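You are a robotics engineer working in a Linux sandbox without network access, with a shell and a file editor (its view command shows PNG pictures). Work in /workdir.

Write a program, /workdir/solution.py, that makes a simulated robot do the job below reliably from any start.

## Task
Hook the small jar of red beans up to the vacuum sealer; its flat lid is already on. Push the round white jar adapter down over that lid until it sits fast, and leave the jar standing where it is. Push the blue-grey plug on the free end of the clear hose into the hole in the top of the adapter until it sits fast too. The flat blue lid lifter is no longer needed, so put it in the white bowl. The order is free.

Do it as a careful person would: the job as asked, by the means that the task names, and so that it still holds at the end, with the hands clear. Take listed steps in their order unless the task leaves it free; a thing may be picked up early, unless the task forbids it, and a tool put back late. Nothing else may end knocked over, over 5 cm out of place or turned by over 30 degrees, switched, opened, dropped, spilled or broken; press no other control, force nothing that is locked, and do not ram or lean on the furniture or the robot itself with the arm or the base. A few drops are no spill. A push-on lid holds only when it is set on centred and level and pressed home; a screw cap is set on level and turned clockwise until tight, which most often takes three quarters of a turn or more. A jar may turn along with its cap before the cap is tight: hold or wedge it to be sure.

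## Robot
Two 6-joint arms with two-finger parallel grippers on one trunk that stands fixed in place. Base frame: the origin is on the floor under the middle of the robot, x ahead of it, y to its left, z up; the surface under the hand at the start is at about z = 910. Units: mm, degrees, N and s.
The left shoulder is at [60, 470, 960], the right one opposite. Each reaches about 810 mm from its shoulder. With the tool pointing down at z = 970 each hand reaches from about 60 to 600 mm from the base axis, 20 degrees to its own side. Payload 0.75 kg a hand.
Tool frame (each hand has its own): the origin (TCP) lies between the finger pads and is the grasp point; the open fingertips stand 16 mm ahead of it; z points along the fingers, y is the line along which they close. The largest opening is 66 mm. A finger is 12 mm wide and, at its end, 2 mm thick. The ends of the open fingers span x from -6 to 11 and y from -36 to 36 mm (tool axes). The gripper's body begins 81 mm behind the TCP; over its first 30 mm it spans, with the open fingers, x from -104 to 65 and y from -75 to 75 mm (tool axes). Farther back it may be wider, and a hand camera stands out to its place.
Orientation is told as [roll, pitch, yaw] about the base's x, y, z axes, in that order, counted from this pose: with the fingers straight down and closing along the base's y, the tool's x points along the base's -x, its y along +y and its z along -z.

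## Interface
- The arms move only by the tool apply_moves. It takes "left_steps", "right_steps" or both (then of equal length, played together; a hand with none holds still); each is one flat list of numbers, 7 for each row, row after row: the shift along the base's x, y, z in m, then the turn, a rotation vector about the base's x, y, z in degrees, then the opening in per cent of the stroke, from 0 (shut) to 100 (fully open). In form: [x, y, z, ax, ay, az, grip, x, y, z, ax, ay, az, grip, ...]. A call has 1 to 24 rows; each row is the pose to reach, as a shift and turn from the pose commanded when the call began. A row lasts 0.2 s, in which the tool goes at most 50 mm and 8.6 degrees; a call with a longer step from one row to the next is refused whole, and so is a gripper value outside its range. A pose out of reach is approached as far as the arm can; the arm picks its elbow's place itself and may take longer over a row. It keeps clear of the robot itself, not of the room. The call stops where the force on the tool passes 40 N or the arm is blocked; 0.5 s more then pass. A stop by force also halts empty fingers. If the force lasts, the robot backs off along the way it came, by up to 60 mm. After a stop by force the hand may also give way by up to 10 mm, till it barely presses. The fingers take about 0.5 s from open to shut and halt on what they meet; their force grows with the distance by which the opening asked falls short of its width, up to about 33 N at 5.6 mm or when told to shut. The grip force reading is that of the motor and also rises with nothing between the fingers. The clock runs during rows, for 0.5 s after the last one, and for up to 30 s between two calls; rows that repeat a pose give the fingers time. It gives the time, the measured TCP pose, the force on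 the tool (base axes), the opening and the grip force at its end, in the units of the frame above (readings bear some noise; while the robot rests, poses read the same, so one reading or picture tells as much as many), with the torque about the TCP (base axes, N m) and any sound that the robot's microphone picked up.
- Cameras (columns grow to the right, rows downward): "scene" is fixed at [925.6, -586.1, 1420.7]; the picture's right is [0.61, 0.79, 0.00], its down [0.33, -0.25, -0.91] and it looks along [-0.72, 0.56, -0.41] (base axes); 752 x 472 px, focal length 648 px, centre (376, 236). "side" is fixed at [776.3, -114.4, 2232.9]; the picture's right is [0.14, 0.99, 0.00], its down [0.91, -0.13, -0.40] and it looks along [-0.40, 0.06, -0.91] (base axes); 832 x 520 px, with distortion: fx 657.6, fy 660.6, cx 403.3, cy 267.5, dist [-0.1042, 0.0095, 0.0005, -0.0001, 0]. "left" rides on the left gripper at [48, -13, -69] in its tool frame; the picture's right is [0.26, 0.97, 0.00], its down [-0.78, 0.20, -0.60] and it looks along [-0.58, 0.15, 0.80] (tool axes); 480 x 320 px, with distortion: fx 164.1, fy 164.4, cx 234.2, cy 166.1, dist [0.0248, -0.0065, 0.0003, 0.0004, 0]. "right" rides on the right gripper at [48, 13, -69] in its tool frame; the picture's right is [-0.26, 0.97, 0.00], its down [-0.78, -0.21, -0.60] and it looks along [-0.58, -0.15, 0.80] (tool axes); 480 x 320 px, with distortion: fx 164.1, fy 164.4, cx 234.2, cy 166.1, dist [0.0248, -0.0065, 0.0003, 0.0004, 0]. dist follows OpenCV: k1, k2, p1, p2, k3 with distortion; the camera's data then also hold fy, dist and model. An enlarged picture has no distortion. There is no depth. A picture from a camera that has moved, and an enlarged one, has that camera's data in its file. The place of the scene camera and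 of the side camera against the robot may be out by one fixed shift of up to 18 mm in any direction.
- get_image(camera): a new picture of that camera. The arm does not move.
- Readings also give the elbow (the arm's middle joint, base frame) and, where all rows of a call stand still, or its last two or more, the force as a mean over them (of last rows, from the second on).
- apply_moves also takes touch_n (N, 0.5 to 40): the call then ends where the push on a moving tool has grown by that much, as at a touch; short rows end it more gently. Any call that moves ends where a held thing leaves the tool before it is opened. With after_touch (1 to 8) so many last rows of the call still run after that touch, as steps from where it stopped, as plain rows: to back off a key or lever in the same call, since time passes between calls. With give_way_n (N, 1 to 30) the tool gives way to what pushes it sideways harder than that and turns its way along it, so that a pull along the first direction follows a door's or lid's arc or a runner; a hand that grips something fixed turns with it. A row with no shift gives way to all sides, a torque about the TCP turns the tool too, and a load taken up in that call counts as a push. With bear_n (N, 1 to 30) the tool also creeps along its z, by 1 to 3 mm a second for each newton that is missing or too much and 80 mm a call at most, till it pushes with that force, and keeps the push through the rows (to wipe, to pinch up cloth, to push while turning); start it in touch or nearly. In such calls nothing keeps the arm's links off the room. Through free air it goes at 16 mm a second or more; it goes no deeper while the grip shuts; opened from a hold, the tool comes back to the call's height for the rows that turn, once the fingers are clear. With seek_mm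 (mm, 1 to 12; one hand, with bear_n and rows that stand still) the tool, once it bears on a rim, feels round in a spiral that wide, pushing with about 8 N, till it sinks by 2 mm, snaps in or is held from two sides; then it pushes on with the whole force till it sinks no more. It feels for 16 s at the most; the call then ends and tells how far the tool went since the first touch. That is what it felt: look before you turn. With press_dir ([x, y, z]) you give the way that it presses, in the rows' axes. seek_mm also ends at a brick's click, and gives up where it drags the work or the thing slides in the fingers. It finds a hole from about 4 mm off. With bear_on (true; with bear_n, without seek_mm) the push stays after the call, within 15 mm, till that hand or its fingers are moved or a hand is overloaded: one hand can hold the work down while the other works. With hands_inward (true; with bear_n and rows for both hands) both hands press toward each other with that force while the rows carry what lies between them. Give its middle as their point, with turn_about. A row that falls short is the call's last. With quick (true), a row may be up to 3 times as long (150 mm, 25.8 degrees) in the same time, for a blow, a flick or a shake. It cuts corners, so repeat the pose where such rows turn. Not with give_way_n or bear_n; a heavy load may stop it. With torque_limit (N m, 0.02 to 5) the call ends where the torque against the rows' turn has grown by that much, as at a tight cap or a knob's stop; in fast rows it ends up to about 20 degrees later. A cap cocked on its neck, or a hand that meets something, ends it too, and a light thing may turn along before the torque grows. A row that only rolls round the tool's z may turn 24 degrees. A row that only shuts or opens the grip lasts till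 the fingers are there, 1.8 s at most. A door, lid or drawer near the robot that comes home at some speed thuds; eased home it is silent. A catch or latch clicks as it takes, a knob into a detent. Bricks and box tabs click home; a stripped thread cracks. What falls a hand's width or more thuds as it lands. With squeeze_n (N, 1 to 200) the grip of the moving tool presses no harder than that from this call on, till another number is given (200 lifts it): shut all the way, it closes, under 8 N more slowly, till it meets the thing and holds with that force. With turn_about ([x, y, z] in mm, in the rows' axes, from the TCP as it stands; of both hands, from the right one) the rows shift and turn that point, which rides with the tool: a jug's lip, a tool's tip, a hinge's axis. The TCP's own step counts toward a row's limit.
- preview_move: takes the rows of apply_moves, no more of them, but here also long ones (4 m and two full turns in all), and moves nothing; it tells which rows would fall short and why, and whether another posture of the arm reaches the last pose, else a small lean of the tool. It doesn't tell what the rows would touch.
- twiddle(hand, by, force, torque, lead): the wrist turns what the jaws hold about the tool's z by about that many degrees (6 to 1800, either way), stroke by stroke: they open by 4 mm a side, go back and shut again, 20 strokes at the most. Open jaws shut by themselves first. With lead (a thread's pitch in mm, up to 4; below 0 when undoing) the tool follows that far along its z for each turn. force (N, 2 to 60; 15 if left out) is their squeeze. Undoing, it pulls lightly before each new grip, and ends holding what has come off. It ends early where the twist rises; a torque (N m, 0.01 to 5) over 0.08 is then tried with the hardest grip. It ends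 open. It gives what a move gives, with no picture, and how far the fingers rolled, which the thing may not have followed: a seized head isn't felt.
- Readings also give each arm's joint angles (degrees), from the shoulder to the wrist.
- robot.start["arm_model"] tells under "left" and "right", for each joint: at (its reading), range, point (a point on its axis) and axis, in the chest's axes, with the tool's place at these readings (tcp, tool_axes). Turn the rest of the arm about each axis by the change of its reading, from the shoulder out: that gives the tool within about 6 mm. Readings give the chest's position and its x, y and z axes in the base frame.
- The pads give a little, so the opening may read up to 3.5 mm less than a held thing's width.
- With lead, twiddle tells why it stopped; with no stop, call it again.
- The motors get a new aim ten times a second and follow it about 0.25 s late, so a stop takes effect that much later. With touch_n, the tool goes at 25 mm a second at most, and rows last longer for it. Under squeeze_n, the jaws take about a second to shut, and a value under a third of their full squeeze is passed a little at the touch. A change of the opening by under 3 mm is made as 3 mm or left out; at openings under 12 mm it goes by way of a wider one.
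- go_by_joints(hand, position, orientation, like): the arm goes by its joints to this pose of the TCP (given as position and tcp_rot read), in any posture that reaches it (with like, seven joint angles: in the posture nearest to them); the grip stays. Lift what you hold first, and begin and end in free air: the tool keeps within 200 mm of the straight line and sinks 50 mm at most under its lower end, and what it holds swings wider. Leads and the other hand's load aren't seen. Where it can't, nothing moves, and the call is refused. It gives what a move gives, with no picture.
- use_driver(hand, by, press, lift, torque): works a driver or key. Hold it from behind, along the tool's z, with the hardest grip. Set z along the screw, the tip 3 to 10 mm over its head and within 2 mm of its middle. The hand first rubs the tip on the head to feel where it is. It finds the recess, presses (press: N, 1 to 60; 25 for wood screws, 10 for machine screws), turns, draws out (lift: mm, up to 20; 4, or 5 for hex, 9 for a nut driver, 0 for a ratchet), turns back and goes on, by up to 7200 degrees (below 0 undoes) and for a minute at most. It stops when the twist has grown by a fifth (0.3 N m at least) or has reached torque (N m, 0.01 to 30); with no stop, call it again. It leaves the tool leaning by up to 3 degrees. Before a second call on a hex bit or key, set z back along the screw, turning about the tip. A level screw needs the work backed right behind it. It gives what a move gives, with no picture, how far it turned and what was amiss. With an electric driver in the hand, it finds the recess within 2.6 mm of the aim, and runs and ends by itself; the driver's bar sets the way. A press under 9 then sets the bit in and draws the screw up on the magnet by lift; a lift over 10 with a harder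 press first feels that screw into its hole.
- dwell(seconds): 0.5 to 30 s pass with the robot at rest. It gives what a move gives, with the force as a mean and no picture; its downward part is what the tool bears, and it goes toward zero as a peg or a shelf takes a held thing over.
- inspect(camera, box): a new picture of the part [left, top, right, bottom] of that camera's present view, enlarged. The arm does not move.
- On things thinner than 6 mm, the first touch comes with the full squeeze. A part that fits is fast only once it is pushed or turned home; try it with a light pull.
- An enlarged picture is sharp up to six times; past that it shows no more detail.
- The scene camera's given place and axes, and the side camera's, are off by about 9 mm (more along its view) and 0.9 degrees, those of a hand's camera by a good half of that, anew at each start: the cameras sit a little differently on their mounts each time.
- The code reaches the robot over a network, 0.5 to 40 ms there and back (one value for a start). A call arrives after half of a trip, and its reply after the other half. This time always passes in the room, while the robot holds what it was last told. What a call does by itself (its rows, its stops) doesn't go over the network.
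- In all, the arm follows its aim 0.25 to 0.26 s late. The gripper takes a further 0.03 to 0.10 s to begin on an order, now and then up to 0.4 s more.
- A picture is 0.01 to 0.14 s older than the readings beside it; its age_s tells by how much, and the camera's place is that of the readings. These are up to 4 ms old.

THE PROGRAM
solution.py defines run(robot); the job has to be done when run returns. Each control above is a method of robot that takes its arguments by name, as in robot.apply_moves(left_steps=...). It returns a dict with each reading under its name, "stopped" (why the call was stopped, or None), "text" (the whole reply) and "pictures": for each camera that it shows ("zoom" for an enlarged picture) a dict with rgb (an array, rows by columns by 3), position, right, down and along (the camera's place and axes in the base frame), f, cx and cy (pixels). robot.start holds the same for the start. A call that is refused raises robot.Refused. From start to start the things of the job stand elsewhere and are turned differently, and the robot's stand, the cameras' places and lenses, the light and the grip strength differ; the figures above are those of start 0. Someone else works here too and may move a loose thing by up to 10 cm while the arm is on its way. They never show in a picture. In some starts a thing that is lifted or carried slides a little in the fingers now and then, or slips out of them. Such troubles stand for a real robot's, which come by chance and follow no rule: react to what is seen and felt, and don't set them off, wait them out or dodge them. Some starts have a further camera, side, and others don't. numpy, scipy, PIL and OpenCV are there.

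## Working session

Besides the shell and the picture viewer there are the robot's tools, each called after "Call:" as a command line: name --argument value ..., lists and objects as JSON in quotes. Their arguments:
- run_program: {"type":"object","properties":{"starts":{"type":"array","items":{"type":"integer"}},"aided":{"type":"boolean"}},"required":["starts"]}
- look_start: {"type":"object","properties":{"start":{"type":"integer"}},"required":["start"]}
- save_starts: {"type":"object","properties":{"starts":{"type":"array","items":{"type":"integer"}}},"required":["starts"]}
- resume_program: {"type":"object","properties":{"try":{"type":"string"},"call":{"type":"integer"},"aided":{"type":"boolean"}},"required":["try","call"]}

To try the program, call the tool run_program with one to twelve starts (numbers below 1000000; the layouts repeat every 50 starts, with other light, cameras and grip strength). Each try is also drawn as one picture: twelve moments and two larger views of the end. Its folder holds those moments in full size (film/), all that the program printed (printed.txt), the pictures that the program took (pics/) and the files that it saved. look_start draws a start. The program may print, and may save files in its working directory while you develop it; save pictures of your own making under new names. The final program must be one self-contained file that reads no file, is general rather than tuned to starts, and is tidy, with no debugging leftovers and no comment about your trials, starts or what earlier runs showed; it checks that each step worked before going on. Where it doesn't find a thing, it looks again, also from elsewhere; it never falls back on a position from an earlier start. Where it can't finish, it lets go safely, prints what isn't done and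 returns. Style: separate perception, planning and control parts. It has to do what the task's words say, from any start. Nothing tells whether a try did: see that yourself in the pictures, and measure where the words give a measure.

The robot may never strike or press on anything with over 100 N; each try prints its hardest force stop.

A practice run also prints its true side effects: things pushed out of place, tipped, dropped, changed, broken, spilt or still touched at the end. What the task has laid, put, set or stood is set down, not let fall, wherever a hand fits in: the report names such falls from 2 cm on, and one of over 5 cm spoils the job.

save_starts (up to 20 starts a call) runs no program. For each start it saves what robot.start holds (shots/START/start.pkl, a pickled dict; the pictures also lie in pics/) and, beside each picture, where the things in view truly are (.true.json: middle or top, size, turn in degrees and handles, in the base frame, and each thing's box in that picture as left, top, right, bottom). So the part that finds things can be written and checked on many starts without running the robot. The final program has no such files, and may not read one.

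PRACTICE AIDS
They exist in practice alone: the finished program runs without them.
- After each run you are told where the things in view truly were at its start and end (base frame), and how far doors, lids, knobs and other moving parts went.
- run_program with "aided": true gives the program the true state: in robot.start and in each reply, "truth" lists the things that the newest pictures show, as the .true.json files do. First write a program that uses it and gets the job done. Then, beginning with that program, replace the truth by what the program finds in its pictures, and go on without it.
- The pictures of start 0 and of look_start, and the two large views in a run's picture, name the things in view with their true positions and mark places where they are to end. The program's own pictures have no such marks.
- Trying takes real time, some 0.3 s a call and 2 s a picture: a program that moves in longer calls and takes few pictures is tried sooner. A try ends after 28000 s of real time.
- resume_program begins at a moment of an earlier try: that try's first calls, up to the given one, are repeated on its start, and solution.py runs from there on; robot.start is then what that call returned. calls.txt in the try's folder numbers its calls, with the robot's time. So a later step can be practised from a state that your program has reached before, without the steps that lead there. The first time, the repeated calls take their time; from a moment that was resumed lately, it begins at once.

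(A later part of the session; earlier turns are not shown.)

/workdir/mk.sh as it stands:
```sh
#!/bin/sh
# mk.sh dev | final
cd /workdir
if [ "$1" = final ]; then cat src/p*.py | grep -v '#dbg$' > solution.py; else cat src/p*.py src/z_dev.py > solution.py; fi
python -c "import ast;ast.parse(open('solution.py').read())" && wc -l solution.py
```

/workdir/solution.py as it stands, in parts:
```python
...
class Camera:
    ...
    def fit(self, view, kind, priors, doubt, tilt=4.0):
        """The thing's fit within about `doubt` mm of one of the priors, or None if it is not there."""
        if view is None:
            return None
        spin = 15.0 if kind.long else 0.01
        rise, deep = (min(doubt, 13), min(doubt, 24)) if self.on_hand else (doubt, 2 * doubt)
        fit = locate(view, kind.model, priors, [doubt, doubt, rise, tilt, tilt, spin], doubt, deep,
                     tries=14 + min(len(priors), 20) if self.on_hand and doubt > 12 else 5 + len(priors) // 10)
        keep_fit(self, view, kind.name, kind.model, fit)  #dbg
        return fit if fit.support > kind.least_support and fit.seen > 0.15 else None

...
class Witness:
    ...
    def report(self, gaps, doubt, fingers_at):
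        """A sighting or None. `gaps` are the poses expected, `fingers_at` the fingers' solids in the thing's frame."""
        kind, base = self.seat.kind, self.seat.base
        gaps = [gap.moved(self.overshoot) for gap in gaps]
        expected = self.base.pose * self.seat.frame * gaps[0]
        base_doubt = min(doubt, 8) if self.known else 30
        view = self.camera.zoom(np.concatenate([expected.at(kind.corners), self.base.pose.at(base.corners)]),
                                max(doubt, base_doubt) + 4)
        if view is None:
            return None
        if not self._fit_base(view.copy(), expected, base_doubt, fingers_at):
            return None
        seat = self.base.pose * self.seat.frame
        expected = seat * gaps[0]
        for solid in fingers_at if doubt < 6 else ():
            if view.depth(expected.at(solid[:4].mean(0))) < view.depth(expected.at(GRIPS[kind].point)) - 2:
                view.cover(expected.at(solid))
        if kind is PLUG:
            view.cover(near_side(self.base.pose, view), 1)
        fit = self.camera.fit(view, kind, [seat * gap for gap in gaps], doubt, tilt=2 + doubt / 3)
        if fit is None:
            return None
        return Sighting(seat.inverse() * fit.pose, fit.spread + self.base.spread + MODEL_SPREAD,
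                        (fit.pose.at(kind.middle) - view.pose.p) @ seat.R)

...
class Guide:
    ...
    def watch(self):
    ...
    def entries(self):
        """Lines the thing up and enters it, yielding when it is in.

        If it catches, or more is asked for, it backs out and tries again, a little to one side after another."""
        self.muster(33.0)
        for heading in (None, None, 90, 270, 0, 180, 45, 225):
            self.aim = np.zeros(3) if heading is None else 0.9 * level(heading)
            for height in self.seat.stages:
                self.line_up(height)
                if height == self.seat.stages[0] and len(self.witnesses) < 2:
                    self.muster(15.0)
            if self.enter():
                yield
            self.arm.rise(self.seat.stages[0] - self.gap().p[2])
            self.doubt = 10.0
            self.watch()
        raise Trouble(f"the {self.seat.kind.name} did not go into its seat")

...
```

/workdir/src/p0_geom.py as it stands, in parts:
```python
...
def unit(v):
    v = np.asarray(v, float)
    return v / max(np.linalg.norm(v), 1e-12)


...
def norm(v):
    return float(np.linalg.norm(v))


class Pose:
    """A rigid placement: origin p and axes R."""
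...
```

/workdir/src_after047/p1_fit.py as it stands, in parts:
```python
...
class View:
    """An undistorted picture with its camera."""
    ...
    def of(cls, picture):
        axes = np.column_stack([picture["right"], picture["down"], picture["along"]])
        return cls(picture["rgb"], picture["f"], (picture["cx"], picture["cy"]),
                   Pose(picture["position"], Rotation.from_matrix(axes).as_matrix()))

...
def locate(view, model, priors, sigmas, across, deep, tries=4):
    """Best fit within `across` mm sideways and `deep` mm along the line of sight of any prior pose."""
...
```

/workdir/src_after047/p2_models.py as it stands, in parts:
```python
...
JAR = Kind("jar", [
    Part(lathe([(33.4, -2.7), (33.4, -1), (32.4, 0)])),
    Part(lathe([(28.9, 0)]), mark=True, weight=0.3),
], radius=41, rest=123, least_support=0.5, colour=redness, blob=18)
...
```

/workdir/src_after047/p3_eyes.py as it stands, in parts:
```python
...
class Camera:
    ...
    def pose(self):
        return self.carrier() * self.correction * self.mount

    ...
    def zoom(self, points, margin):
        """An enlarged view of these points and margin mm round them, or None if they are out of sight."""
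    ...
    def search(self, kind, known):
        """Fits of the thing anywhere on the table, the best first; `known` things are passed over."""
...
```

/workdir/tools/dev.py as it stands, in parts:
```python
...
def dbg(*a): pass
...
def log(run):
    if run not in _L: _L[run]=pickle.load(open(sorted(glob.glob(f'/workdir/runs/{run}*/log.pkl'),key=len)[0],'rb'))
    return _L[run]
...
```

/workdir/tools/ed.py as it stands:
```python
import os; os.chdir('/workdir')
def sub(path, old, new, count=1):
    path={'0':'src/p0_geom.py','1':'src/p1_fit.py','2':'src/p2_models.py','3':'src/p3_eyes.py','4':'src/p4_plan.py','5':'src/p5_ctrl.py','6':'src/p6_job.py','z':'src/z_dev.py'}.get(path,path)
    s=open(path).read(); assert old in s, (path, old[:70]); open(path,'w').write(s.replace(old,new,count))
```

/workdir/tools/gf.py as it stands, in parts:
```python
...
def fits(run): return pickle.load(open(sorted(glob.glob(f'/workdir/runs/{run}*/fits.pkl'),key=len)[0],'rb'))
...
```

View /workdir/view/m.png

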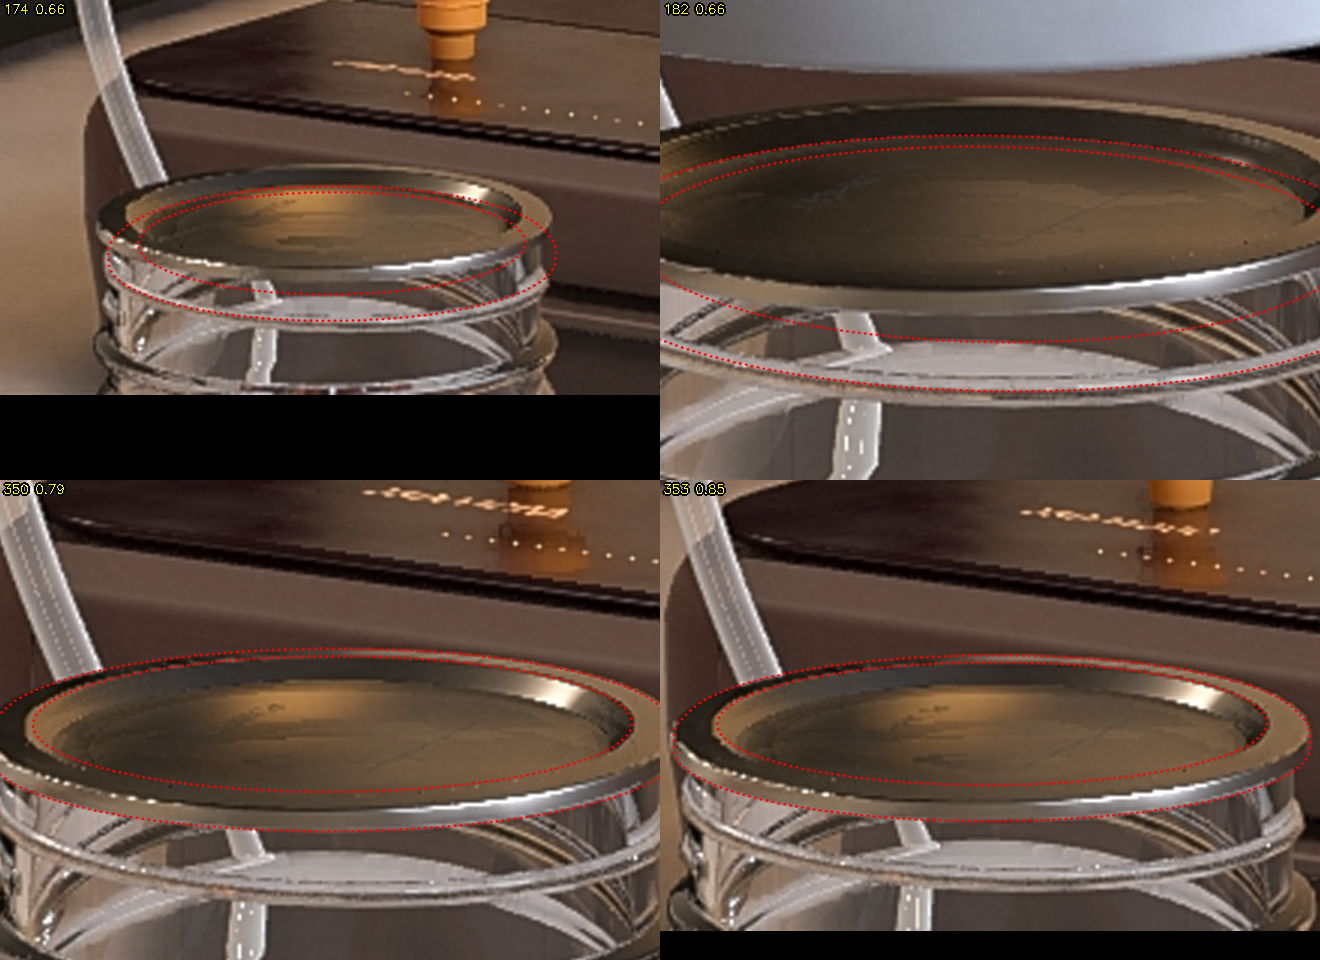

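```bash
cd /workdir && cat > tools/j1.py <<'E'
exec(open('/workdir/tools/dev.py').read())
import re,gc
for pat in sys.argv[1:]:
 for f in sorted(glob.glob(f'/workdir/runs/{pat}*/dbg.txt')):
    d=os.path.dirname(f); lines=open(f).read().split('\n')
    if not os.path.exists(d+'/log.pkl'): continue
    F=pickle.load(open(d+'/fits.pkl','rb')); L={e['n']:e for e in pickle.load(open(d+'/log.pkl','rb'))}
    prior=None; out=d[-12:]
    for l in lines:
        m=re.search(r'check \w+ jar \[([^\]]*)\]',l)
        if m: prior=np.array(m.group(1).split(),float)+[0,0,1.35]
        if 'carried adapter' in l and prior is not None:
            n=int(l.split()[0])
            for cam in ('scene','right'):
                x=[x for x in F if x['n']>n and x['kind']=='jar' and x['cam']==cam][:1]
                if not x: continue
                x=x[0]; v=View.of(L[x['n']]['r']['pictures']['zoom']); v.pose=Pose(*x['view']); v.hidden=np.unpackbits(x['hidden'])[:v.hidden.size].reshape(v.hidden.shape)
                out+=' | %s %.2f'%(cam,x['support']); P=Pose(*x['pose'])
                for tries in (15,40):
                    g=locate(v,JAR.model,[Pose(prior)],[30,30,30,1,1,.01] if cam=='scene' else [30,30,13,4,4,.01],30,60 if cam=='scene' else 24,tries)
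                    e=g.pose.p-P.p; s=unit(P.p-v.pose.p); e=norm(e-s*(e@s))
                    out+=' t%d %.2f/%.1f%s'%(tries,g.support,e,'*' if e>1.5 else '')
            break
    print(out); del L; gc.collect()
E
(python tools/j1.py 050 049 045 > /tmp/j1.txt & python tools/j1.py 040 039 036 > /tmp/j2.txt; wait); cat /tmp/j1.txt /tmp/j2.txt
```

```text
050_start403 | scene 0.78 t15 0.79/0.0 t40 0.79/0.0 | right 0.84 t15 0.83/0.0 t40 0.84/0.0
050_start507 | scene 0.85 t15 0.85/0.0 t40 0.85/0.0 | right 0.82 t15 0.81/0.7 t40 0.81/0.7
050_start526 | scene 0.66 t15 0.83/4.7* t40 0.83/4.7* | right 0.82 t15 0.82/0.0 t40 0.82/0.0
050_start537 | scene 0.78 t15 0.79/0.1 t40 0.79/0.1 | right 0.87 t15 0.87/0.0 t40 0.87/0.0
050_start543 | scene 0.73 t15 0.73/0.0 t40 0.73/0.0 | right 0.80 t15 0.81/0.0 t40 0.81/0.0
050_start613 | scene 0.90 t15 0.90/0.0 t40 0.90/0.0 | right 0.87 t15 0.86/0.0 t40 0.86/0.0
050_start616 | scene 0.77 t15 0.77/0.0 t40 0.77/0.0 | right 0.91 t15 0.91/0.0 t40 0.91/0.0
050_start639 | scene 0.84 t15 0.84/0.0 t40 0.84/0.0 | right 0.83 t15 0.83/0.6 t40 0.83/0.6
049_start616 | scene 0.75 t15 0.75/0.0 t40 0.75/0.0 | right 0.91 t15 0.91/0.0 t40 0.91/0.0
049_start639 | scene 0.79 t15 0.79/0.0 t40 0.79/0.0 | right 0.83 t15 0.83/0.6 t40 0.83/0.6
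045_start502 | scene 0.88 t15 0.88/0.0 t40 0.88/0.0 | right 0.86 t15 0.83/0.9 t40 0.83/0.9
045_start503 | scene 0.69 t15 0.70/0.0 t40 0.70/0.0 | right 0.88 t15 0.88/0.0 t40 0.88/0.0
045_start507 | scene 0.82 t15 0.82/0.0 t40 0.82/0.0 | right 0.85 t15 0.84/0.0 t40 0.84/0.0
045_start514 | scene 0.78 t15 0.78/0.0 t40 0.78/0.0 | right 0.87 t15 0.87/0.0 t40 0.87/0.0
045_start519 | scene 0.83 t15 0.83/0.0 t40 0.83/0.0 | right 0.85 t15 0.85/0.0 t40 0.86/0.0
045_start520 | scene 0.90 t15 0.90/0.0 t40 0.90/0.0 | right 0.78 t15 0.78/0.0 t40 0.78/0.0
045_start523 | scene 0.83 t15 0.83/0.0 t40 0.83/0.0 | right 0.89 t15 0.89/0.0 t40 0.89/0.0
045_start526 | scene 0.66 t15 0.82/4.8* t40 0.82/4.8* | right 0.82 t15 0.80/5.4* t40 0.82/0.0
045_start532 | scene 0.78 t15 0.78/0.0 t40 0.78/0.0 | right 0.82 t15 0.82/0.0 t40 0.83/0.0
045_start537 | scene 0.73 t15 0.76/0.6 t40 0.76/0.6 | right 0.87 t15 0.88/0.0 t40 0.88/0.0
045_start543 | scene 0.69 t15 0.70/0.0 t40 0.70/4.5* | right 0.81 t15 0.80/0.0 t40 0.80/0.0
045_start548 | scene 0.79 t15 0.79/0.0 t40 0.73/1.5 | right 0.81 t15 0.81/0.0 t40 0.82/0.3
040_start318 | scene 0.76 t15 0.76/2.6* t40 0.76/2.6* | right 0.78 t15 0.82/1.1 t40 0.82/1.1
040_start401 | scene 0.80 t15 0.80/0.0 t40 0.80/0.0 | right 0.88 t15 0.88/0.0 t40 0.88/0.0
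040_start403 | scene 0.79 t15 0.80/0.0 t40 0.80/0.0 | right 0.84 t15 0.84/0.0 t40 0.84/0.0
040_start407 | scene 0.70 t15 0.79/1.7* t40 0.79/1.7* | right 0.87 t15 0.87/0.0 t40 0.87/0.0
040_start409 | scene 0.80 t15 0.80/0.0 t40 0.80/0.0 | right 0.81 t15 0.82/0.0 t40 0.82/0.0
040_start412 | scene 0.84 t15 0.84/0.0 t40 0.84/0.0 | right 0.84 t15 0.83/0.0 t40 0.83/0.0
040_start415 | scene 0.82 t15 0.82/0.0 t40 0.82/0.0 | right 0.77 t15 0.81/1.0 t40 0.81/1.0
040_start417 | scene 0.88 t15 0.88/0.0 t40 0.88/0.0 | right 0.81 t15 0.81/0.0 t40 0.81/0.0
040_start419 | scene 0.87 t15 0.87/0.0 t40 0.87/0.0 | right 0.90 t15 0.90/0.0 t40 0.90/0.0
040_start422 | scene 0.54 t15 0.55/0.1 t40 0.59/5.2* | right 0.78 t15 0.78/0.8 t40 0.78/0.8
040_start427 | scene 0.89 t15 0.89/0.0 t40 0.89/0.0 | right 0.91 t15 0.92/0.0 t40 0.92/0.0
040_start429 | scene 0.95 t15 0.95/0.0 t40 0.95/0.0 | right 0.92 t15 0.92/0.0 t40 0.92/0.0
039_start237 | scene 0.90 t15 0.90/0.0 t40 0.90/0.0 | right 0.82 t15 0.82/0.0 t40 0.82/0.0
039_start318 | scene 0.78 t15 0.78/0.0 t40 0.78/0.0 | right 0.83 t15 0.80/0.5 t40 0.83/0.0
036_start135 | scene 0.80 t15 0.79/0.0 t40 0.80/0.0 | right 0.91 t15 0.91/0.0 t40 0.91/0.0
036_start136 | scene 0.86 t15 0.86/1.1 t40 0.86/1.1 | right 0.85 t15 0.83/0.2 t40 0.83/0.2
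036_start142 | scene 0.81 t15 0.81/0.0 t40 0.81/0.0 | right 0.87 t15 0.89/2.4* t40 0.89/2.4*
036_start143 | scene 0.76 t15 0.77/0.0 t40 0.77/0.0 | right 0.76 t15 0.75/0.0 t40 0.75/0.0
036_start145 | scene 0.82 t15 0.82/0.0 t40 0.82/0.0 | right 0.83 t15 0.83/0.0 t40 0.83/0.0
036_start176 | scene 0.87 t15 0.86/0.0 t40 0.86/0.0 | right 0.87 t15 0.87/0.0 t40 0.87/0.6
```

```bash
cd /workdir && cat > /tmp/e.py <<'E'
exec(open('/workdir/tools/ed.py').read())
sub('3','tries=14 + min(len(priors), 20) if self.on_hand and doubt > 12 else 5 + len(priors) // 10)','tries=14 + min(len(priors), 20) if doubt > 12 else 5)')
sub('3','base_doubt = min(doubt, 8) if self.known else 30','base_doubt = min(doubt, 13) if self.known else 30')
sub('5','''            self.doubt = 10.0
            self.watch()''','''            self.doubt = 13.0
            self.watch()''')
E
python /tmp/e.py && grep -n "around(\|load_poses(" src/p*.py | cut -c1-160; ./mk.sh final && python tools/unused.py; awk 'length>120' solution.py; grep -c dbg solution.py; cp solution.py solution_final_051.py; rm -rf src_after051; cp -r src src_after051
```

```text
src/p2_models.py:68:    def around(self, pose, angle):
src/p5_ctrl.py:70:    def load_poses(self, doubt):
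src/p5_ctrl.py:192:        gaps = [self.place.inverse() * pose for pose in self.arm.load_poses(doubt)]
src/p6_job.py:89:            fit = camera.measure(kind, kind.around(pose, 24), 45)
src/p6_job.py:95:                fit = camera.measure(kind, kind.around(pose.moved(shift), 24), 30)
src/p6_job.py:140:                fit = self.cameras[arm.side].measure(kind, kind.around(self.layout[kind], 12 * (doubt > 20)), doubt)
src/p6_job.py:191:        fit = self.cameras[arm.side].measure(arm.load, arm.load_poses(10), 10)
2012 solution.py
unused ['_', '__init__', '__missing__', '__mul__', 'run']
[]
[]
0
```

Call:
run_program --starts '[701,704,708,712,716,721,726,729,733,739,742,746]'

```text
start 701: the program ran to its end; ended at 517 s after 311 calls; force stops 0; side effects: none; picture: runs/051_start701/film.png
truly, at the start (base frame, mm): sealed bean jar middle [376.0, 244.0, 971.0], turned -54.0 degrees; jar sealer adapter middle [470.0, 20.0, 936.0], turned -70.0 degrees; lid lifter middle [322.0, 106.0, 919.0], turned -64.0 degrees; used dish top [326.0, -285.0, 918.0], turned 34.0 degrees; sealed bean jar lid middle [376.0, 244.0, 1032.0], turned -124.0 degrees; used dish middle [326.0, -285.0, 944.0], turned 34.0 degrees; grey hose plug middle [442.0, 339.0, 916.0], turned -78.0 degrees; spare jar lid middle [545.0, -385.0, 912.0], turned -50.0 degrees; empty pint jar middle [590.0, -600.0, 971.0], turned -80.0 degrees; clear hose middle [609.0, 290.0, 956.0]; bent used jar lid middle [525.0, -678.0, 914.0], turned 110.0 degrees; top right unit drawer middle [457.0, -455.0, 781.0], slid to 0.0 (shut 0.0, open 475.0)
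truly, at the end (base frame, mm): sealed bean jar middle [377.0, 243.0, 971.0], turned -54.0 degrees; jar sealer adapter middle [377.0, 243.0, 1044.0], turned -69.0 degrees; lid lifter middle [325.0, -284.0, 956.0], turned -88.0 degrees; used dish top [326.0, -285.0, 918.0], turned 34.0 degrees; grey hose plug middle [377.0, 244.0, 1077.0], turned 72.0 degrees; sealed bean jar lid middle [377.0, 243.0, 1032.0], turned -122.0 degrees; used dish middle [326.0, -285.0, 944.0], turned 34.0 degrees; clear hose middle [564.0, 270.0, 1066.0]; spare jar lid middle [545.0, -385.0, 912.0], turned -50.0 degrees; empty pint jar middle [590.0, -600.0, 971.0], turned -80.0 degrees; bent used jar lid middle [525.0, -678.0, 914.0], turned 110.0 degrees; top right unit drawer middle [457.0, -455.0, 781.0], slid to 0.0 (shut 0.0, open 475.0)
truly, parts that move: top right unit drawer slides from 0 (shut) to 475 (open) mm: 0 at the start, 0 to 0 on the way, 0 at the end; sealer lid turns from 0 (shut) to 100 (open) degrees: -0 at the start, -0 to -0 on the way, -0 at the end; sealer lock lever turns from 0 (shut) to 75 (open) degrees: 0 at the start, 0 to 0 on the way, -0 at the end; vacuum button slides from 0 (shut) to 2 (open) mm: -0 at the start, -0 to -0 on the way, -0 at the end; seal button slides from 0 (shut) to 2 (open) mm: -0 at the start, -0 to -0 on the way, -0 at the end; stop button slides from 0 (shut) to 2 (open) mm: -0 at the start, -0 to -0 on the way, -0 at the end; kitchen scale tare button slides from 0 (shut) to 2 (open) mm: -0 at the start, -0 to -0 on the way, -0 at the end
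Trouble: the right arm was stopped in row 5 (right hand): the held thing left the tool; the commanded pose is now the measured one

start 704: the program ran to its end; ended at 326 s after 193 calls; force stops 0; side effects: none; picture: runs/051_start704/film.png
truly, at the start (base frame, mm): sealed bean jar middle [482.0, 137.0, 971.0], turned 36.0 degrees; jar sealer adapter middle [451.0, -66.0, 936.0], turned -25.0 degrees; lid lifter middle [352.0, -124.0, 919.0], turned -78.0 degrees; used dish top [401.0, -316.0, 918.0], turned -73.0 degrees; kitchen scale tare button middle [464.0, 775.0, 929.0], slid to -0.0 (shut 0.0, open 2.0); used dish middle [401.0, -316.0, 944.0], turned -73.0 degrees; sealed bean jar lid middle [482.0, 137.0, 1032.0], turned -34.0 degrees; kitchen scale middle [550.0, 830.0, 919.0], turned -90.0 degrees; dehydrator timer dial middle [661.0, 725.0, 1020.0], turned to 0.0 degrees (shut 0.0, open 270.0)
truly, at the end (base frame, mm): sealed bean jar middle [483.0, 137.0, 971.0], turned 36.0 degrees; jar sealer adapter middle [483.0, 137.0, 1044.0], turned -24.0 degrees; lid lifter middle [400.0, -317.0, 956.0], turned -93.0 degrees; used dish top [400.0, -318.0, 918.0], turned -73.0 degrees; used dish middle [400.0, -318.0, 944.0], turned -73.0 degrees; spare jar lid middle [545.0, -435.0, 912.0], turned -50.0 degrees; grey hose plug middle [483.0, 137.0, 1077.0], turned 87.0 degrees; empty pint jar middle [590.0, -650.0, 971.0], turned -80.0 degrees; sealed bean jar lid middle [483.0, 137.0, 1032.0], turned -33.0 degrees; bent used jar lid middle [525.0, -728.0, 914.0], turned 110.0 degrees; kitchen scale tare button middle [464.0, 775.0, 929.0], slid to -0.0 (shut 0.0, open 2.0); clear hose middle [624.0, 190.0, 1055.0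]
truly, parts that move: kitchen scale tare button slides from 0 (shut) to 2 (open) mm: -0 at the start, -0 to -0 on the way, -0 at the end; dehydrator timer dial turns from 0 (shut) to 270 (open) degrees: 0 at the start, 0 to 0 on the way, 0 at the end; top right unit drawer slides from 0 (shut) to 475 (open) mm: 0 at the start, 0 to 0 on the way, 0 at the end; sealer lock lever turns from 0 (shut) to 75 (open) degrees: 0 at the start, 0 to 0 on the way, -0 at the end; sealer lid turns from 0 (shut) to 100 (open) degrees: -0 at the start, -0 to -0 on the way, -0 at the end; stop button slides from 0 (shut) to 2 (open) mm: -0 at the start, -0 to -0 on the way, -0 at the end; seal button slides from 0 (shut) to 2 (open) mm: -0 at the start, -0 to -0 on the way, -0 at the end; vacuum button slides from 0 (shut) to 2 (open) mm: -0 at the start, -0 to -0 on the way, -0 at the end

start 708: the program ran to its end; ended at 416 s after 254 calls; force stops 0; side effects: none; picture: runs/051_start708/film.png
truly, at the start (base frame, mm): sealed bean jar middle [302.0, 95.0, 971.0], turned 20.0 degrees; jar sealer adapter middle [467.0, -47.0, 936.0], turned -58.0 degrees; lid lifter middle [307.0, -14.0, 919.0], turned -149.0 degrees; used dish top [426.0, -238.0, 918.0], turned 132.0 degrees; sealed bean jar lid middle [302.0, 95.0, 1032.0], turned -50.0 degrees; used dish middle [426.0, -238.0, 944.0], turned 132.0 degrees; grey hose plug middle [442.0, 289.0, 916.0], turned -78.0 degrees; clear hose middle [609.0, 240.0, 956.0]
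truly, at the end (base frame, mm): sealed bean jar middle [302.0, 95.0, 971.0], turned 19.0 degrees; jar sealer adapter middle [303.0, 95.0, 1045.0], turned -57.0 degrees; lid lifter middle [427.0, -238.0, 956.0], turned -150.0 degrees; used dish top [426.0, -238.0, 918.0], turned 132.0 degrees; used dish middle [426.0, -238.0, 944.0], turned 132.0 degrees; spare jar lid middle [545.0, -435.0, 912.0], turned -50.0 degrees; clear hose middle [513.0, 166.0, 1066.0]; grey hose plug middle [304.0, 95.0, 1077.0], turned 74.0 degrees; empty pint jar middle [590.0, -650.0, 971.0], turned -80.0 degrees; sealed bean jar lid middle [303.0, 95.0, 1032.0], turned -49.0 degrees; kitchen scale tare button middle [464.0, 775.0, 929.0], slid to -0.0 (shut 0.0, open 2.0); bent used jar lid middle [525.0, -728.0, 914.0], turned 110.0 degrees
truly, parts that move: kitchen scale tare button slides from 0 (shut) to 2 (open) mm: -0 at the start, -0 to -0 on the way, -0 at the end; top right unit drawer slides from 0 (shut) to 475 (open) mm: 0 at the start, 0 to 0 on the way, 0 at the end; sealer lock lever turns from 0 (shut) to 75 (open) degrees: 0 at the start, 0 to 0 on the way, -0 at the end; sealer lid turns from 0 (shut) to 100 (open) degrees: -0 at the start, -0 to -0 on the way, -0 at the end; stop button slides from 0 (shut) to 2 (open) mm: -0 at the start, -0 to -0 on the way, -0 at the end; seal button slides from 0 (shut) to 2 (open) mm: -0 at the start, -0 to -0 on the way, -0 at the end; vacuum button slides from 0 (shut) to 2 (open) mm: -0 at the start, -0 to -0 on the way, -0 at the end; dehydrator timer dial turns from 0 (shut) to 270 (open) degrees: 0 at the start, 0 to 0 on the way, 0 at the end

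start 712: the program ran to its end; ended at 347 s after 227 calls; force stops 0; side effects: none; picture: runs/051_start712/film.png
truly, at the start (base frame, mm): sealed bean jar middle [426.0, 143.0, 971.0], turned -53.0 degrees; jar sealer adapter middle [598.0, -123.0, 936.0], turned -179.0 degrees; lid lifter middle [421.0, -9.0, 919.0], turned -71.0 degrees; used dish top [462.0, -275.0, 918.0], turned -100.0 degrees; sealed bean jar lid middle [426.0, 143.0, 1032.0], turned -123.0 degrees; used dish middle [462.0, -275.0, 944.0], turned -100.0 degrees; grey hose plug middle [542.0, 239.0, 916.0], turned -78.0 degrees
truly, at the end (base frame, mm): sealed bean jar middle [427.0, 143.0, 971.0], turned -53.0 degrees; jar sealer adapter middle [427.0, 143.0, 1044.0], turned 165.0 degrees; lid lifter middle [462.0, -276.0, 956.0], turned -85.0 degrees; used dish top [462.0, -276.0, 918.0], turned -100.0 degrees; used dish middle [462.0, -276.0, 944.0], turned -100.0 degrees; grey hose plug middle [427.0, 143.0, 1077.0], turned 74.0 degrees; sealed bean jar lid middle [427.0, 143.0, 1032.0], turned -121.0 degrees; spare jar lid middle [645.0, -485.0, 912.0], turned -50.0 degrees; kitchen scale tare button middle [564.0, 725.0, 929.0], slid to -0.0 (shut 0.0, open 2.0)
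truly, parts that move: kitchen scale tare button slides from 0 (shut) to 2 (open) mm: -0 at the start, -0 to -0 on the way, -0 at the end; top right unit drawer slides from 0 (shut) to 475 (open) mm: 0 at the start, 0 to 0 on the way, 0 at the end; sealer lock lever turns from 0 (shut) to 75 (open) degrees: 0 at the start, 0 to 0 on the way, 0 at the end; sealer lid turns from 0 (shut) to 100 (open) degrees: -0 at the start, -0 to -0 on the way, -0 at the end; right middle cupboard door turns from 0 (shut) to 108 (open) degrees: 0 at the start, 0 to 0 on the way, 0 at the end; second right unit drawer slides from 0 (shut) to 475 (open) mm: 0 at the start, 0 to 0 on the way, 0 at the end; stop button slides from 0 (shut) to 2 (open) mm: -0 at the start, -0 to -0 on the way, -0 at the end; seal button slides from 0 (shut) to 2 (open) mm: -0 at the start, -0 to -0 on the way, -0 at the end

start 716: the program ran to its end; ended at 336 s after 212 calls; force stops 0; side effects: none; picture: runs/051_start716/film.png
truly, at the start (base frame, mm): sealed bean jar middle [381.0, 70.0, 971.0], turned -86.0 degrees; jar sealer adapter middle [437.0, -52.0, 936.0], turned 157.0 degrees; lid lifter middle [258.0, -12.0, 919.0], turned 92.0 degrees; used dish top [313.0, -282.0, 918.0], turned 159.0 degrees; sealed bean jar lid middle [381.0, 70.0, 1032.0], turned -156.0 degrees; used dish middle [313.0, -282.0, 944.0], turned 159.0 degrees; grey hose plug middle [442.0, 239.0, 916.0], turned -78.0 degrees; clear hose middle [609.0, 190.0, 956.0]
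truly, at the end (base frame, mm): sealed bean jar middle [382.0, 69.0, 971.0], turned -86.0 degrees; jar sealer adapter middle [382.0, 69.0, 1044.0], turned 142.0 degrees; lid lifter middle [312.0, -283.0, 956.0], turned 92.0 degrees; used dish top [313.0, -282.0, 918.0], turned 159.0 degrees; used dish middle [313.0, -282.0, 944.0], turned 159.0 degrees; spare jar lid middle [545.0, -485.0, 912.0], turned -50.0 degrees; kitchen scale tare button middle [464.0, 725.0, 929.0], slid to -0.0 (shut 0.0, open 2.0); empty pint jar middle [590.0, -700.0, 971.0], turned -80.0 degrees; grey hose plug middle [382.0, 69.0, 1077.0], turned 74.0 degrees; clear hose middle [565.0, 136.0, 1067.0]; sealed bean jar lid middle [382.0, 69.0, 1032.0], turned -154.0 degrees
truly, parts that move: top right unit drawer slides from 0 (shut) to 475 (open) mm: 0 at the start, 0 to 0 on the way, 0 at the end; sealer lock lever turns from 0 (shut) to 75 (open) degrees: 0 at the start, 0 to 0 on the way, -0 at the end; sealer lid turns from 0 (shut) to 100 (open) degrees: -0 at the start, -0 to -0 on the way, -0 at the end; seal button slides from 0 (shut) to 2 (open) mm: -0 at the start, -0 to -0 on the way, -0 at the end; vacuum button slides from 0 (shut) to 2 (open) mm: -0 at the start, -0 to -0 on the way, -0 at the end; right middle cupboard door turns from 0 (shut) to 108 (open) degrees: 0 at the start, 0 to 0 on the way, 0 at the end; second right unit drawer slides from 0 (shut) to 475 (open) mm: 0 at the start, 0 to 0 on the way, 0 at the end; stop button slides from 0 (shut) to 2 (open) mm: -0 at the start, -0 to -0 on the way, -0 at the end

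start 721: the program ran to its end; ended at 415 s after 248 calls; force stops 0; side effects: none; picture: runs/051_start721/film.png
truly, at the start (base frame, mm): sealed bean jar middle [446.0, 169.0, 971.0], turned 170.0 degrees; jar sealer adapter middle [461.0, 24.0, 936.0], turned 72.0 degrees; lid lifter middle [332.0, -8.0, 919.0], turned -139.0 degrees; used dish top [313.0, -281.0, 918.0], turned -54.0 degrees; sealed bean jar lid middle [446.0, 169.0, 1032.0], turned 100.0 degrees; used dish middle [313.0, -281.0, 944.0], turned -54.0 degrees; grey hose plug middle [442.0, 289.0, 916.0], turned -78.0 degrees; spare jar lid middle [545.0, -435.0, 912.0], turned -50.0 degrees; clear hose middle [609.0, 240.0, 956.0]; empty pint jar middle [590.0, -650.0, 971.0], turned -80.0 degrees; top right unit drawer middle [457.0, -505.0, 781.0], slid to 0.0 (shut 0.0, open 475.0); bent used jar lid middle [525.0, -728.0, 914.0], turned 110.0 degrees
truly, at the end (base frame, mm): sealed bean jar middle [446.0, 170.0, 971.0], turned 170.0 degrees; jar sealer adapter middle [446.0, 170.0, 1044.0], turned 58.0 degrees; lid lifter middle [314.0, -281.0, 956.0], turned -139.0 degrees; used dish top [313.0, -281.0, 918.0], turned -54.0 degrees; used dish middle [313.0, -281.0, 944.0], turned -54.0 degrees; grey hose plug middle [446.0, 170.0, 1077.0], turned 77.0 degrees; spare jar lid middle [545.0, -435.0, 912.0], turned -50.0 degrees; sealed bean jar lid middle [446.0, 170.0, 1032.0], turned 101.0 degrees; empty pint jar middle [590.0, -650.0, 971.0], turned -80.0 degrees; clear hose middle [602.0, 204.0, 1059.0]; bent used jar lid middle [525.0, -728.0, 914.0], turned 110.0 degrees; kitchen scale tare button middle [464.0, 775.0, 929.0], slid to -0.0 (shut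 0.0, open 2.0)
truly, parts that move: top right unit drawer slides from 0 (shut) to 475 (open) mm: 0 at the start, 0 to 0 on the way, 0 at the end; kitchen scale tare button slides from 0 (shut) to 2 (open) mm: -0 at the start, -0 to -0 on the way, -0 at the end; sealer lid turns from 0 (shut) to 100 (open) degrees: -0 at the start, -0 to -0 on the way, -0 at the end; sealer lock lever turns from 0 (shut) to 75 (open) degrees: 0 at the start, 0 to 0 on the way, -0 at the end; vacuum button slides from 0 (shut) to 2 (open) mm: -0 at the start, -0 to -0 on the way, -0 at the end; seal button slides from 0 (shut) to 2 (open) mm: -0 at the start, -0 to -0 on the way, -0 at the end; stop button slides from 0 (shut) to 2 (open) mm: -0 at the start, -0 to -0 on the way, -0 at the end

start 726: the program ran to its end; ended at 393 s after 246 calls; force stops 0; side effects: none; picture: runs/051_start726/film.png
truly, at the start (base frame, mm): sealed bean jar middle [400.0, 4.0, 971.0], turned -106.0 degrees; jar sealer adapter middle [484.0, -134.0, 936.0], turned 178.0 degrees; lid lifter middle [308.0, -4.0, 919.0], turned -88.0 degrees; used dish top [307.0, -356.0, 918.0], turned -24.0 degrees; sealed bean jar lid middle [400.0, 4.0, 1032.0], turned -176.0 degrees; used dish middle [307.0, -356.0, 944.0], turned -24.0 degrees; grey hose plug middle [442.0, 239.0, 916.0], turned -78.0 degrees; dehydrator timer dial middle [661.0, 675.0, 1020.0], turned to 0.0 degrees (shut 0.0, open 270.0)
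truly, at the end (base frame, mm): sealed bean jar middle [401.0, 4.0, 971.0], turned -106.0 degrees; jar sealer adapter middle [401.0, 4.0, 1044.0], turned 178.0 degrees; lid lifter middle [307.0, -356.0, 956.0], turned -95.0 degrees; used dish top [307.0, -357.0, 918.0], turned -24.0 degrees; used dish middle [307.0, -357.0, 944.0], turned -24.0 degrees; spare jar lid middle [545.0, -485.0, 912.0], turned -50.0 degrees; empty pint jar middle [590.0, -700.0, 971.0], turned -80.0 degrees; dehydrator timer dial middle [661.0, 675.0, 1020.0], turned to 0.0 degrees (shut 0.0, open 270.0); bent used jar lid middle [525.0, -778.0, 914.0], turned 110.0 degrees
truly, parts that move: dehydrator timer dial turns from 0 (shut) to 270 (open) degrees: 0 at the start, 0 to 0 on the way, 0 at the end; top right unit drawer slides from 0 (shut) to 475 (open) mm: 0 at the start, 0 to 0 on the way, 0 at the end; sealer lock lever turns from 0 (shut) to 75 (open) degrees: 0 at the start, 0 to 0 on the way, -0 at the end; sealer lid turns from 0 (shut) to 100 (open) degrees: -0 at the start, -0 to -0 on the way, -0 at the end; stop button slides from 0 (shut) to 2 (open) mm: -0 at the start, -0 to -0 on the way, -0 at the end; second right unit drawer slides from 0 (shut) to 475 (open) mm: 0 at the start, 0 to 0 on the way, 0 at the end; vacuum button slides from 0 (shut) to 2 (open) mm: -0 at the start, -0 to -0 on the way, -0 at the end; seal button slides from 0 (shut) to 2 (open) mm: -0 at the start, -0 to -0 on the way, -0 at the end

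start 729: the program ran to its end; ended at 361 s after 229 calls; force stops 0; side effects: none; picture: runs/051_start729/film.png
truly, at the start (base frame, mm): sealed bean jar middle [428.0, 178.0, 971.0], turned 89.0 degrees; jar sealer adapter middle [400.0, -1.0, 936.0], turned 9.0 degrees; lid lifter middle [336.0, -162.0, 919.0], turned -147.0 degrees; used dish top [436.0, -338.0, 918.0], turned -163.0 degrees; sealed bean jar lid middle [428.0, 178.0, 1032.0], turned 19.0 degrees; used dish middle [436.0, -338.0, 944.0], turned -163.0 degrees; grey hose plug middle [492.0, 289.0, 916.0], turned -78.0 degrees
truly, at the end (base frame, mm): sealed bean jar middle [429.0, 177.0, 971.0], turned 89.0 degrees; jar sealer adapter middle [429.0, 177.0, 1044.0], turned 11.0 degrees; lid lifter middle [435.0, -338.0, 956.0], turned -147.0 degrees; used dish top [435.0, -339.0, 918.0], turned -163.0 degrees; used dish middle [435.0, -339.0, 944.0], turned -163.0 degrees; grey hose plug middle [429.0, 178.0, 1077.0], turned 72.0 degrees; sealed bean jar lid middle [429.0, 177.0, 1032.0], turned 21.0 degrees; spare jar lid middle [595.0, -435.0, 912.0], turned -50.0 degrees; clear hose middle [614.0, 212.0, 1067.0]; empty pint jar middle [640.0, -650.0, 971.0], turned -80.0 degrees; top right unit drawer middle [507.0, -505.0, 781.0], slid to 0.0 (shut 0.0, open 475.0); kitchen scale tare button middle [514.0, 775.0, 929.0], slid to -0.0 (shut 0.0, open 2.0); bent used jar lid middle [575.0, -728.0, 914.0], turned 110.0 degrees
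truly, parts that move: top right unit drawer slides from 0 (shut) to 475 (open) mm: 0 at the start, 0 to 0 on the way, 0 at the end; sealer lid turns from 0 (shut) to 100 (open) degrees: -0 at the start, -0 to -0 on the way, -0 at the end; sealer lock lever turns from 0 (shut) to 75 (open) degrees: 0 at the start, 0 to 0 on the way, -0 at the end; right middle cupboard door turns from 0 (shut) to 108 (open) degrees: 0 at the start, 0 to 0 on the way, 0 at the end; second right unit drawer slides from 0 (shut) to 475 (open) mm: 0 at the start, 0 to 0 on the way, 0 at the end; vacuum button slides from 0 (shut) to 2 (open) mm: -0 at the start, -0 to -0 on the way, -0 at the end; kitchen scale tare button slides from 0 (shut) to 2 (open) mm: -0 at the start, -0 to -0 on the way, -0 at the end

start 733: the program ran to its end; ended at 394 s after 229 calls; force stops 0; side effects: none; picture: runs/051_start733/film.png
truly, at the start (base frame, mm): sealed bean jar middle [399.0, 273.0, 971.0], turned -124.0 degrees; jar sealer adapter middle [483.0, -42.0, 936.0], turned -1.0 degrees; lid lifter middle [353.0, 8.0, 919.0], turned -113.0 degrees; used dish top [524.0, -301.0, 918.0], turned 3.0 degrees; sealed bean jar lid middle [399.0, 273.0, 1032.0], turned 166.0 degrees; grey hose plug middle [492.0, 289.0, 916.0], turned -78.0 degrees; used dish middle [524.0, -301.0, 944.0], turned 3.0 degrees
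truly, at the end (base frame, mm): sealed bean jar middle [399.0, 273.0, 971.0], turned -124.0 degrees; jar sealer adapter middle [399.0, 273.0, 1044.0], turned 0.0 degrees; lid lifter middle [524.0, -300.0, 956.0], turned -113.0 degrees; used dish top [525.0, -300.0, 918.0], turned 3.0 degrees; grey hose plug middle [399.0, 273.0, 1077.0], turned 76.0 degrees; sealed bean jar lid middle [399.0, 273.0, 1032.0], turned 167.0 degrees; used dish middle [525.0, -300.0, 944.0], turned 3.0 degrees; clear hose middle [598.0, 258.0, 1068.0]; spare jar lid middle [595.0, -435.0, 912.0], turned -50.0 degrees; empty pint jar middle [640.0, -650.0, 971.0], turned -80.0 degrees; top right unit drawer middle [507.0, -505.0, 781.0], slid to 0.0 (shut 0.0, open 475.0); kitchen scale tare button middle [514.0, 775.0, 929.0], slid to -0.0 (shut 0.0, open 2.0); bent used jar lid middle [575.0, -728.0, 914.0], turned 110.0 degrees
truly, parts that move: top right unit drawer slides from 0 (shut) to 475 (open) mm: 0 at the start, 0 to 0 on the way, 0 at the end; sealer lock lever turns from 0 (shut) to 75 (open) degrees: 0 at the start, 0 to 0 on the way, -0 at the end; sealer lid turns from 0 (shut) to 100 (open) degrees: -0 at the start, -0 to -0 on the way, -0 at the end; stop button slides from 0 (shut) to 2 (open) mm: -0 at the start, -0 to -0 on the way, -0 at the end; seal button slides from 0 (shut) to 2 (open) mm: -0 at the start, -0 to -0 on the way, -0 at the end; vacuum button slides from 0 (shut) to 2 (open) mm: -0 at the start, -0 to -0 on the way, -0 at the end; right middle cupboard door turns from 0 (shut) to 108 (open) degrees: 0 at the start, 0 to 0 on the way, 0 at the end; second right unit drawer slides from 0 (shut) to 475 (open) mm: 0 at the start, 0 to 0 on the way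, 0 at the end

start 739: the program ran to its end; ended at 353 s after 207 calls; force stops 0; side effects: none; picture: runs/051_start739/film.png
truly, at the start (base frame, mm): sealed bean jar middle [372.0, 193.0, 971.0], turned 33.0 degrees; jar sealer adapter middle [440.0, -12.0, 936.0], turned 171.0 degrees; lid lifter middle [333.0, 48.0, 919.0], turned 112.0 degrees; used dish top [380.0, -243.0, 918.0], turned -105.0 degrees; sealed bean jar lid middle [372.0, 193.0, 1032.0], turned -37.0 degrees; used dish middle [380.0, -243.0, 944.0], turned -105.0 degrees; grey hose plug middle [442.0, 339.0, 916.0], turned -78.0 degrees; spare jar lid middle [545.0, -385.0, 912.0], turned -50.0 degrees; empty pint jar middle [590.0, -600.0, 971.0], turned -80.0 degrees; bent used jar lid middle [525.0, -678.0, 914.0], turned 110.0 degrees; clear hose middle [609.0, 290.0, 956.0]; top right unit drawer middle [457.0, -455.0, 781.0], slid to 0.0 (shut 0.0, open 475.0)
truly, at the end (base frame, mm): sealed bean jar middle [372.0, 193.0, 971.0], turned 33.0 degrees; jar sealer adapter middle [372.0, 193.0, 1044.0], turned 170.0 degrees; lid lifter middle [380.0, -261.0, 958.0], turned 96.0 degrees; used dish top [380.0, -256.0, 918.0], turned -105.0 degrees; grey hose plug middle [372.0, 193.0, 1077.0], turned 79.0 degrees; sealed bean jar lid middle [372.0, 193.0, 1032.0], turned -36.0 degrees; used dish middle [380.0, -256.0, 944.0], turned -105.0 degrees; clear hose middle [559.0, 247.0, 1069.0]; spare jar lid middle [545.0, -385.0, 912.0], turned -50.0 degrees; empty pint jar middle [590.0, -600.0, 971.0], turned -80.0 degrees; screw band middle [685.0, 472.0, 919.0], turned -90.0 degrees
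truly, parts that move: top right unit drawer slides from 0 (shut) to 475 (open) mm: 0 at the start, 0 to 0 on the way, 0 at the end; sealer lid turns from 0 (shut) to 100 (open) degrees: -0 at the start, -0 to -0 on the way, -0 at the end; sealer lock lever turns from 0 (shut) to 75 (open) degrees: 0 at the start, 0 to 0 on the way, -0 at the end; vacuum button slides from 0 (shut) to 2 (open) mm: -0 at the start, -0 to -0 on the way, -0 at the end; seal button slides from 0 (shut) to 2 (open) mm: -0 at the start, -0 to -0 on the way, -0 at the end; stop button slides from 0 (shut) to 2 (open) mm: -0 at the start, -0 to -0 on the way, -0 at the end

start 742: the program ran to its end; ended at 427 s after 268 calls; force stops 0; side effects: none; picture: runs/051_start742/film.png
truly, at the start (base frame, mm): sealed bean jar middle [455.0, 176.0, 971.0], turned 2.0 degrees; jar sealer adapter middle [498.0, 60.0, 936.0], turned -77.0 degrees; lid lifter middle [378.0, 43.0, 919.0], turned -94.0 degrees; used dish top [380.0, -222.0, 918.0], turned 140.0 degrees; sealed bean jar lid middle [455.0, 176.0, 1032.0], turned -68.0 degrees; used dish middle [380.0, -222.0, 944.0], turned 140.0 degrees; grey hose plug middle [442.0, 339.0, 916.0], turned -78.0 degrees; clear hose middle [609.0, 290.0, 956.0]
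truly, at the end (base frame, mm): sealed bean jar middle [454.0, 176.0, 971.0], turned 2.0 degrees; jar sealer adapter middle [454.0, 176.0, 1044.0], turned -93.0 degrees; lid lifter middle [381.0, -221.0, 956.0], turned -93.0 degrees; used dish top [380.0, -222.0, 918.0], turned 140.0 degrees; grey hose plug middle [455.0, 177.0, 1077.0], turned 83.0 degrees; used dish middle [380.0, -222.0, 944.0], turned 140.0 degrees; spare jar lid middle [545.0, -385.0, 912.0], turned -50.0 degrees; sealed bean jar lid middle [454.0, 176.0, 1032.0], turned -67.0 degrees; empty pint jar middle [590.0, -600.0, 971.0], turned -80.0 degrees; clear hose middle [608.0, 238.0, 1059.0]; bent used jar lid middle [525.0, -678.0, 914.0], turned 110.0 degrees
truly, parts that move: top right unit drawer slides from 0 (shut) to 475 (open) mm: 0 at the start, 0 to 0 on the way, 0 at the end; sealer lid turns from 0 (shut) to 100 (open) degrees: -0 at the start, -0 to -0 on the way, -0 at the end; sealer lock lever turns from 0 (shut) to 75 (open) degrees: 0 at the start, 0 to 0 on the way, -0 at the end; vacuum button slides from 0 (shut) to 2 (open) mm: -0 at the start, -0 to -0 on the way, -0 at the end; seal button slides from 0 (shut) to 2 (open) mm: -0 at the start, -0 to -0 on the way, -0 at the end; stop button slides from 0 (shut) to 2 (open) mm: -0 at the start, -0 to -0 on the way, -0 at the end; right middle cupboard door turns from 0 (shut) to 108 (open) degrees: 0 at the start, 0 to 0 on the way, 0 at the end; second right unit drawer slides from 0 (shut) to 475 (open) mm: 0 at the start, 0 to 0 on the way, 0 at the end

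start 746: the program ran to its end; ended at 310 s after 202 calls; force stops 0; side effects: none; picture: runs/051_start746/film.png
truly, at the start (base frame, mm): sealed bean jar middle [411.0, 184.0, 971.0], turned -171.0 degrees; jar sealer adapter middle [541.0, 91.0, 936.0], turned 177.0 degrees; lid lifter middle [448.0, -22.0, 919.0], turned -175.0 degrees; used dish top [471.0, -220.0, 918.0], turned 99.0 degrees; sealed bean jar lid middle [411.0, 184.0, 1032.0], turned 119.0 degrees; grey hose plug middle [492.0, 289.0, 916.0], turned -78.0 degrees; used dish middle [471.0, -220.0, 944.0], turned 99.0 degrees; spare jar lid middle [595.0, -435.0, 912.0], turned -50.0 degrees; clear hose middle [659.0, 240.0, 956.0]; empty pint jar middle [640.0, -650.0, 971.0], turned -80.0 degrees; top right unit drawer middle [507.0, -505.0, 781.0], slid to 0.0 (shut 0.0, open 475.0); bent used jar lid middle [575.0, -728.0, 914.0], turned 110.0 degrees
truly, at the end (base frame, mm): sealed bean jar middle [412.0, 184.0, 971.0], turned -171.0 degrees; jar sealer adapter middle [412.0, 184.0, 1044.0], turned 179.0 degrees; lid lifter middle [471.0, -221.0, 956.0], turned -175.0 degrees; used dish top [470.0, -220.0, 918.0], turned 99.0 degrees; grey hose plug middle [411.0, 184.0, 1077.0], turned 84.0 degrees; sealed bean jar lid middle [412.0, 184.0, 1032.0], turned 120.0 degrees; used dish middle [470.0, -220.0, 944.0], turned 99.0 degrees; spare jar lid middle [595.0, -435.0, 912.0], turned -50.0 degrees; clear hose middle [604.0, 218.0, 1068.0]; empty pint jar middle [640.0, -650.0, 971.0], turned -80.0 degrees; top right unit drawer middle [507.0, -505.0, 781.0], slid to 0.0 (shut 0.0, open 475.0); kitchen scale tare button middle [514.0, 775.0, 929.0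], slid to -0.0 (shut 0.0, open 2.0)
truly, parts that move: top right unit drawer slides from 0 (shut) to 475 (open) mm: 0 at the start, 0 to 0 on the way, 0 at the end; kitchen scale tare button slides from 0 (shut) to 2 (open) mm: -0 at the start, -0 to -0 on the way, -0 at the end; sealer lock lever turns from 0 (shut) to 75 (open) degrees: 0 at the start, 0 to 0 on the way, -0 at the end; sealer lid turns from 0 (shut) to 100 (open) degrees: -0 at the start, -0 to -0 on the way, -0 at the end; vacuum button slides from 0 (shut) to 2 (open) mm: -0 at the start, -0 to -0 on the way, -0 at the end; seal button slides from 0 (shut) to 2 (open) mm: -0 at the start, -0 to -0 on the way, -0 at the end; stop button slides from 0 (shut) to 2 (open) mm: -0 at the start, -0 to -0 on the way, -0 at the end; second right unit drawer slides from 0 (shut) to 475 (open) mm: 0 at the start, 0 to 0 on the way, 0 at the end
```

```bash
cd /workdir && ls runs/051_start726/film runs/051_start726/pics | tail -25 | tr '\n' ' '; python - <<'E'
import cv2,glob,numpy as np
a=cv2.imread('/workdir/runs/051_start726/film.png')[600:,:640]
f=sorted(glob.glob('/workdir/runs/051_start726/pics/*zoom.png'))[-1]
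b=cv2.imread(f); b=cv2.resize(b,(600,400))
c=cv2.imread('/workdir/runs/051_start739/film.png')[:600]
M=np.zeros((1000,1280,3),'u1'); M[:400,:640]=a; M[:400,640:1240]=b; M[400:]=c
cv2.imwrite('/workdir/view/m.png',M)
E
```

```text
241_zoom.png 242_zoom.json 242_zoom.png 244_zoom.json 244_zoom.png 245_zoom.json 245_zoom.png 249_zoom.json 249_zoom.png 250_zoom.json 250_zoom.png 254_zoom.json 254_zoom.png 255_zoom.json 255_zoom.png 259_zoom.json 259_zoom.png 260_zoom.json 260_zoom.png 267_zoom.json 267_zoom.png 268_zoom.json 268_zoom.png 278_zoom.json 278_zoom.png 
```

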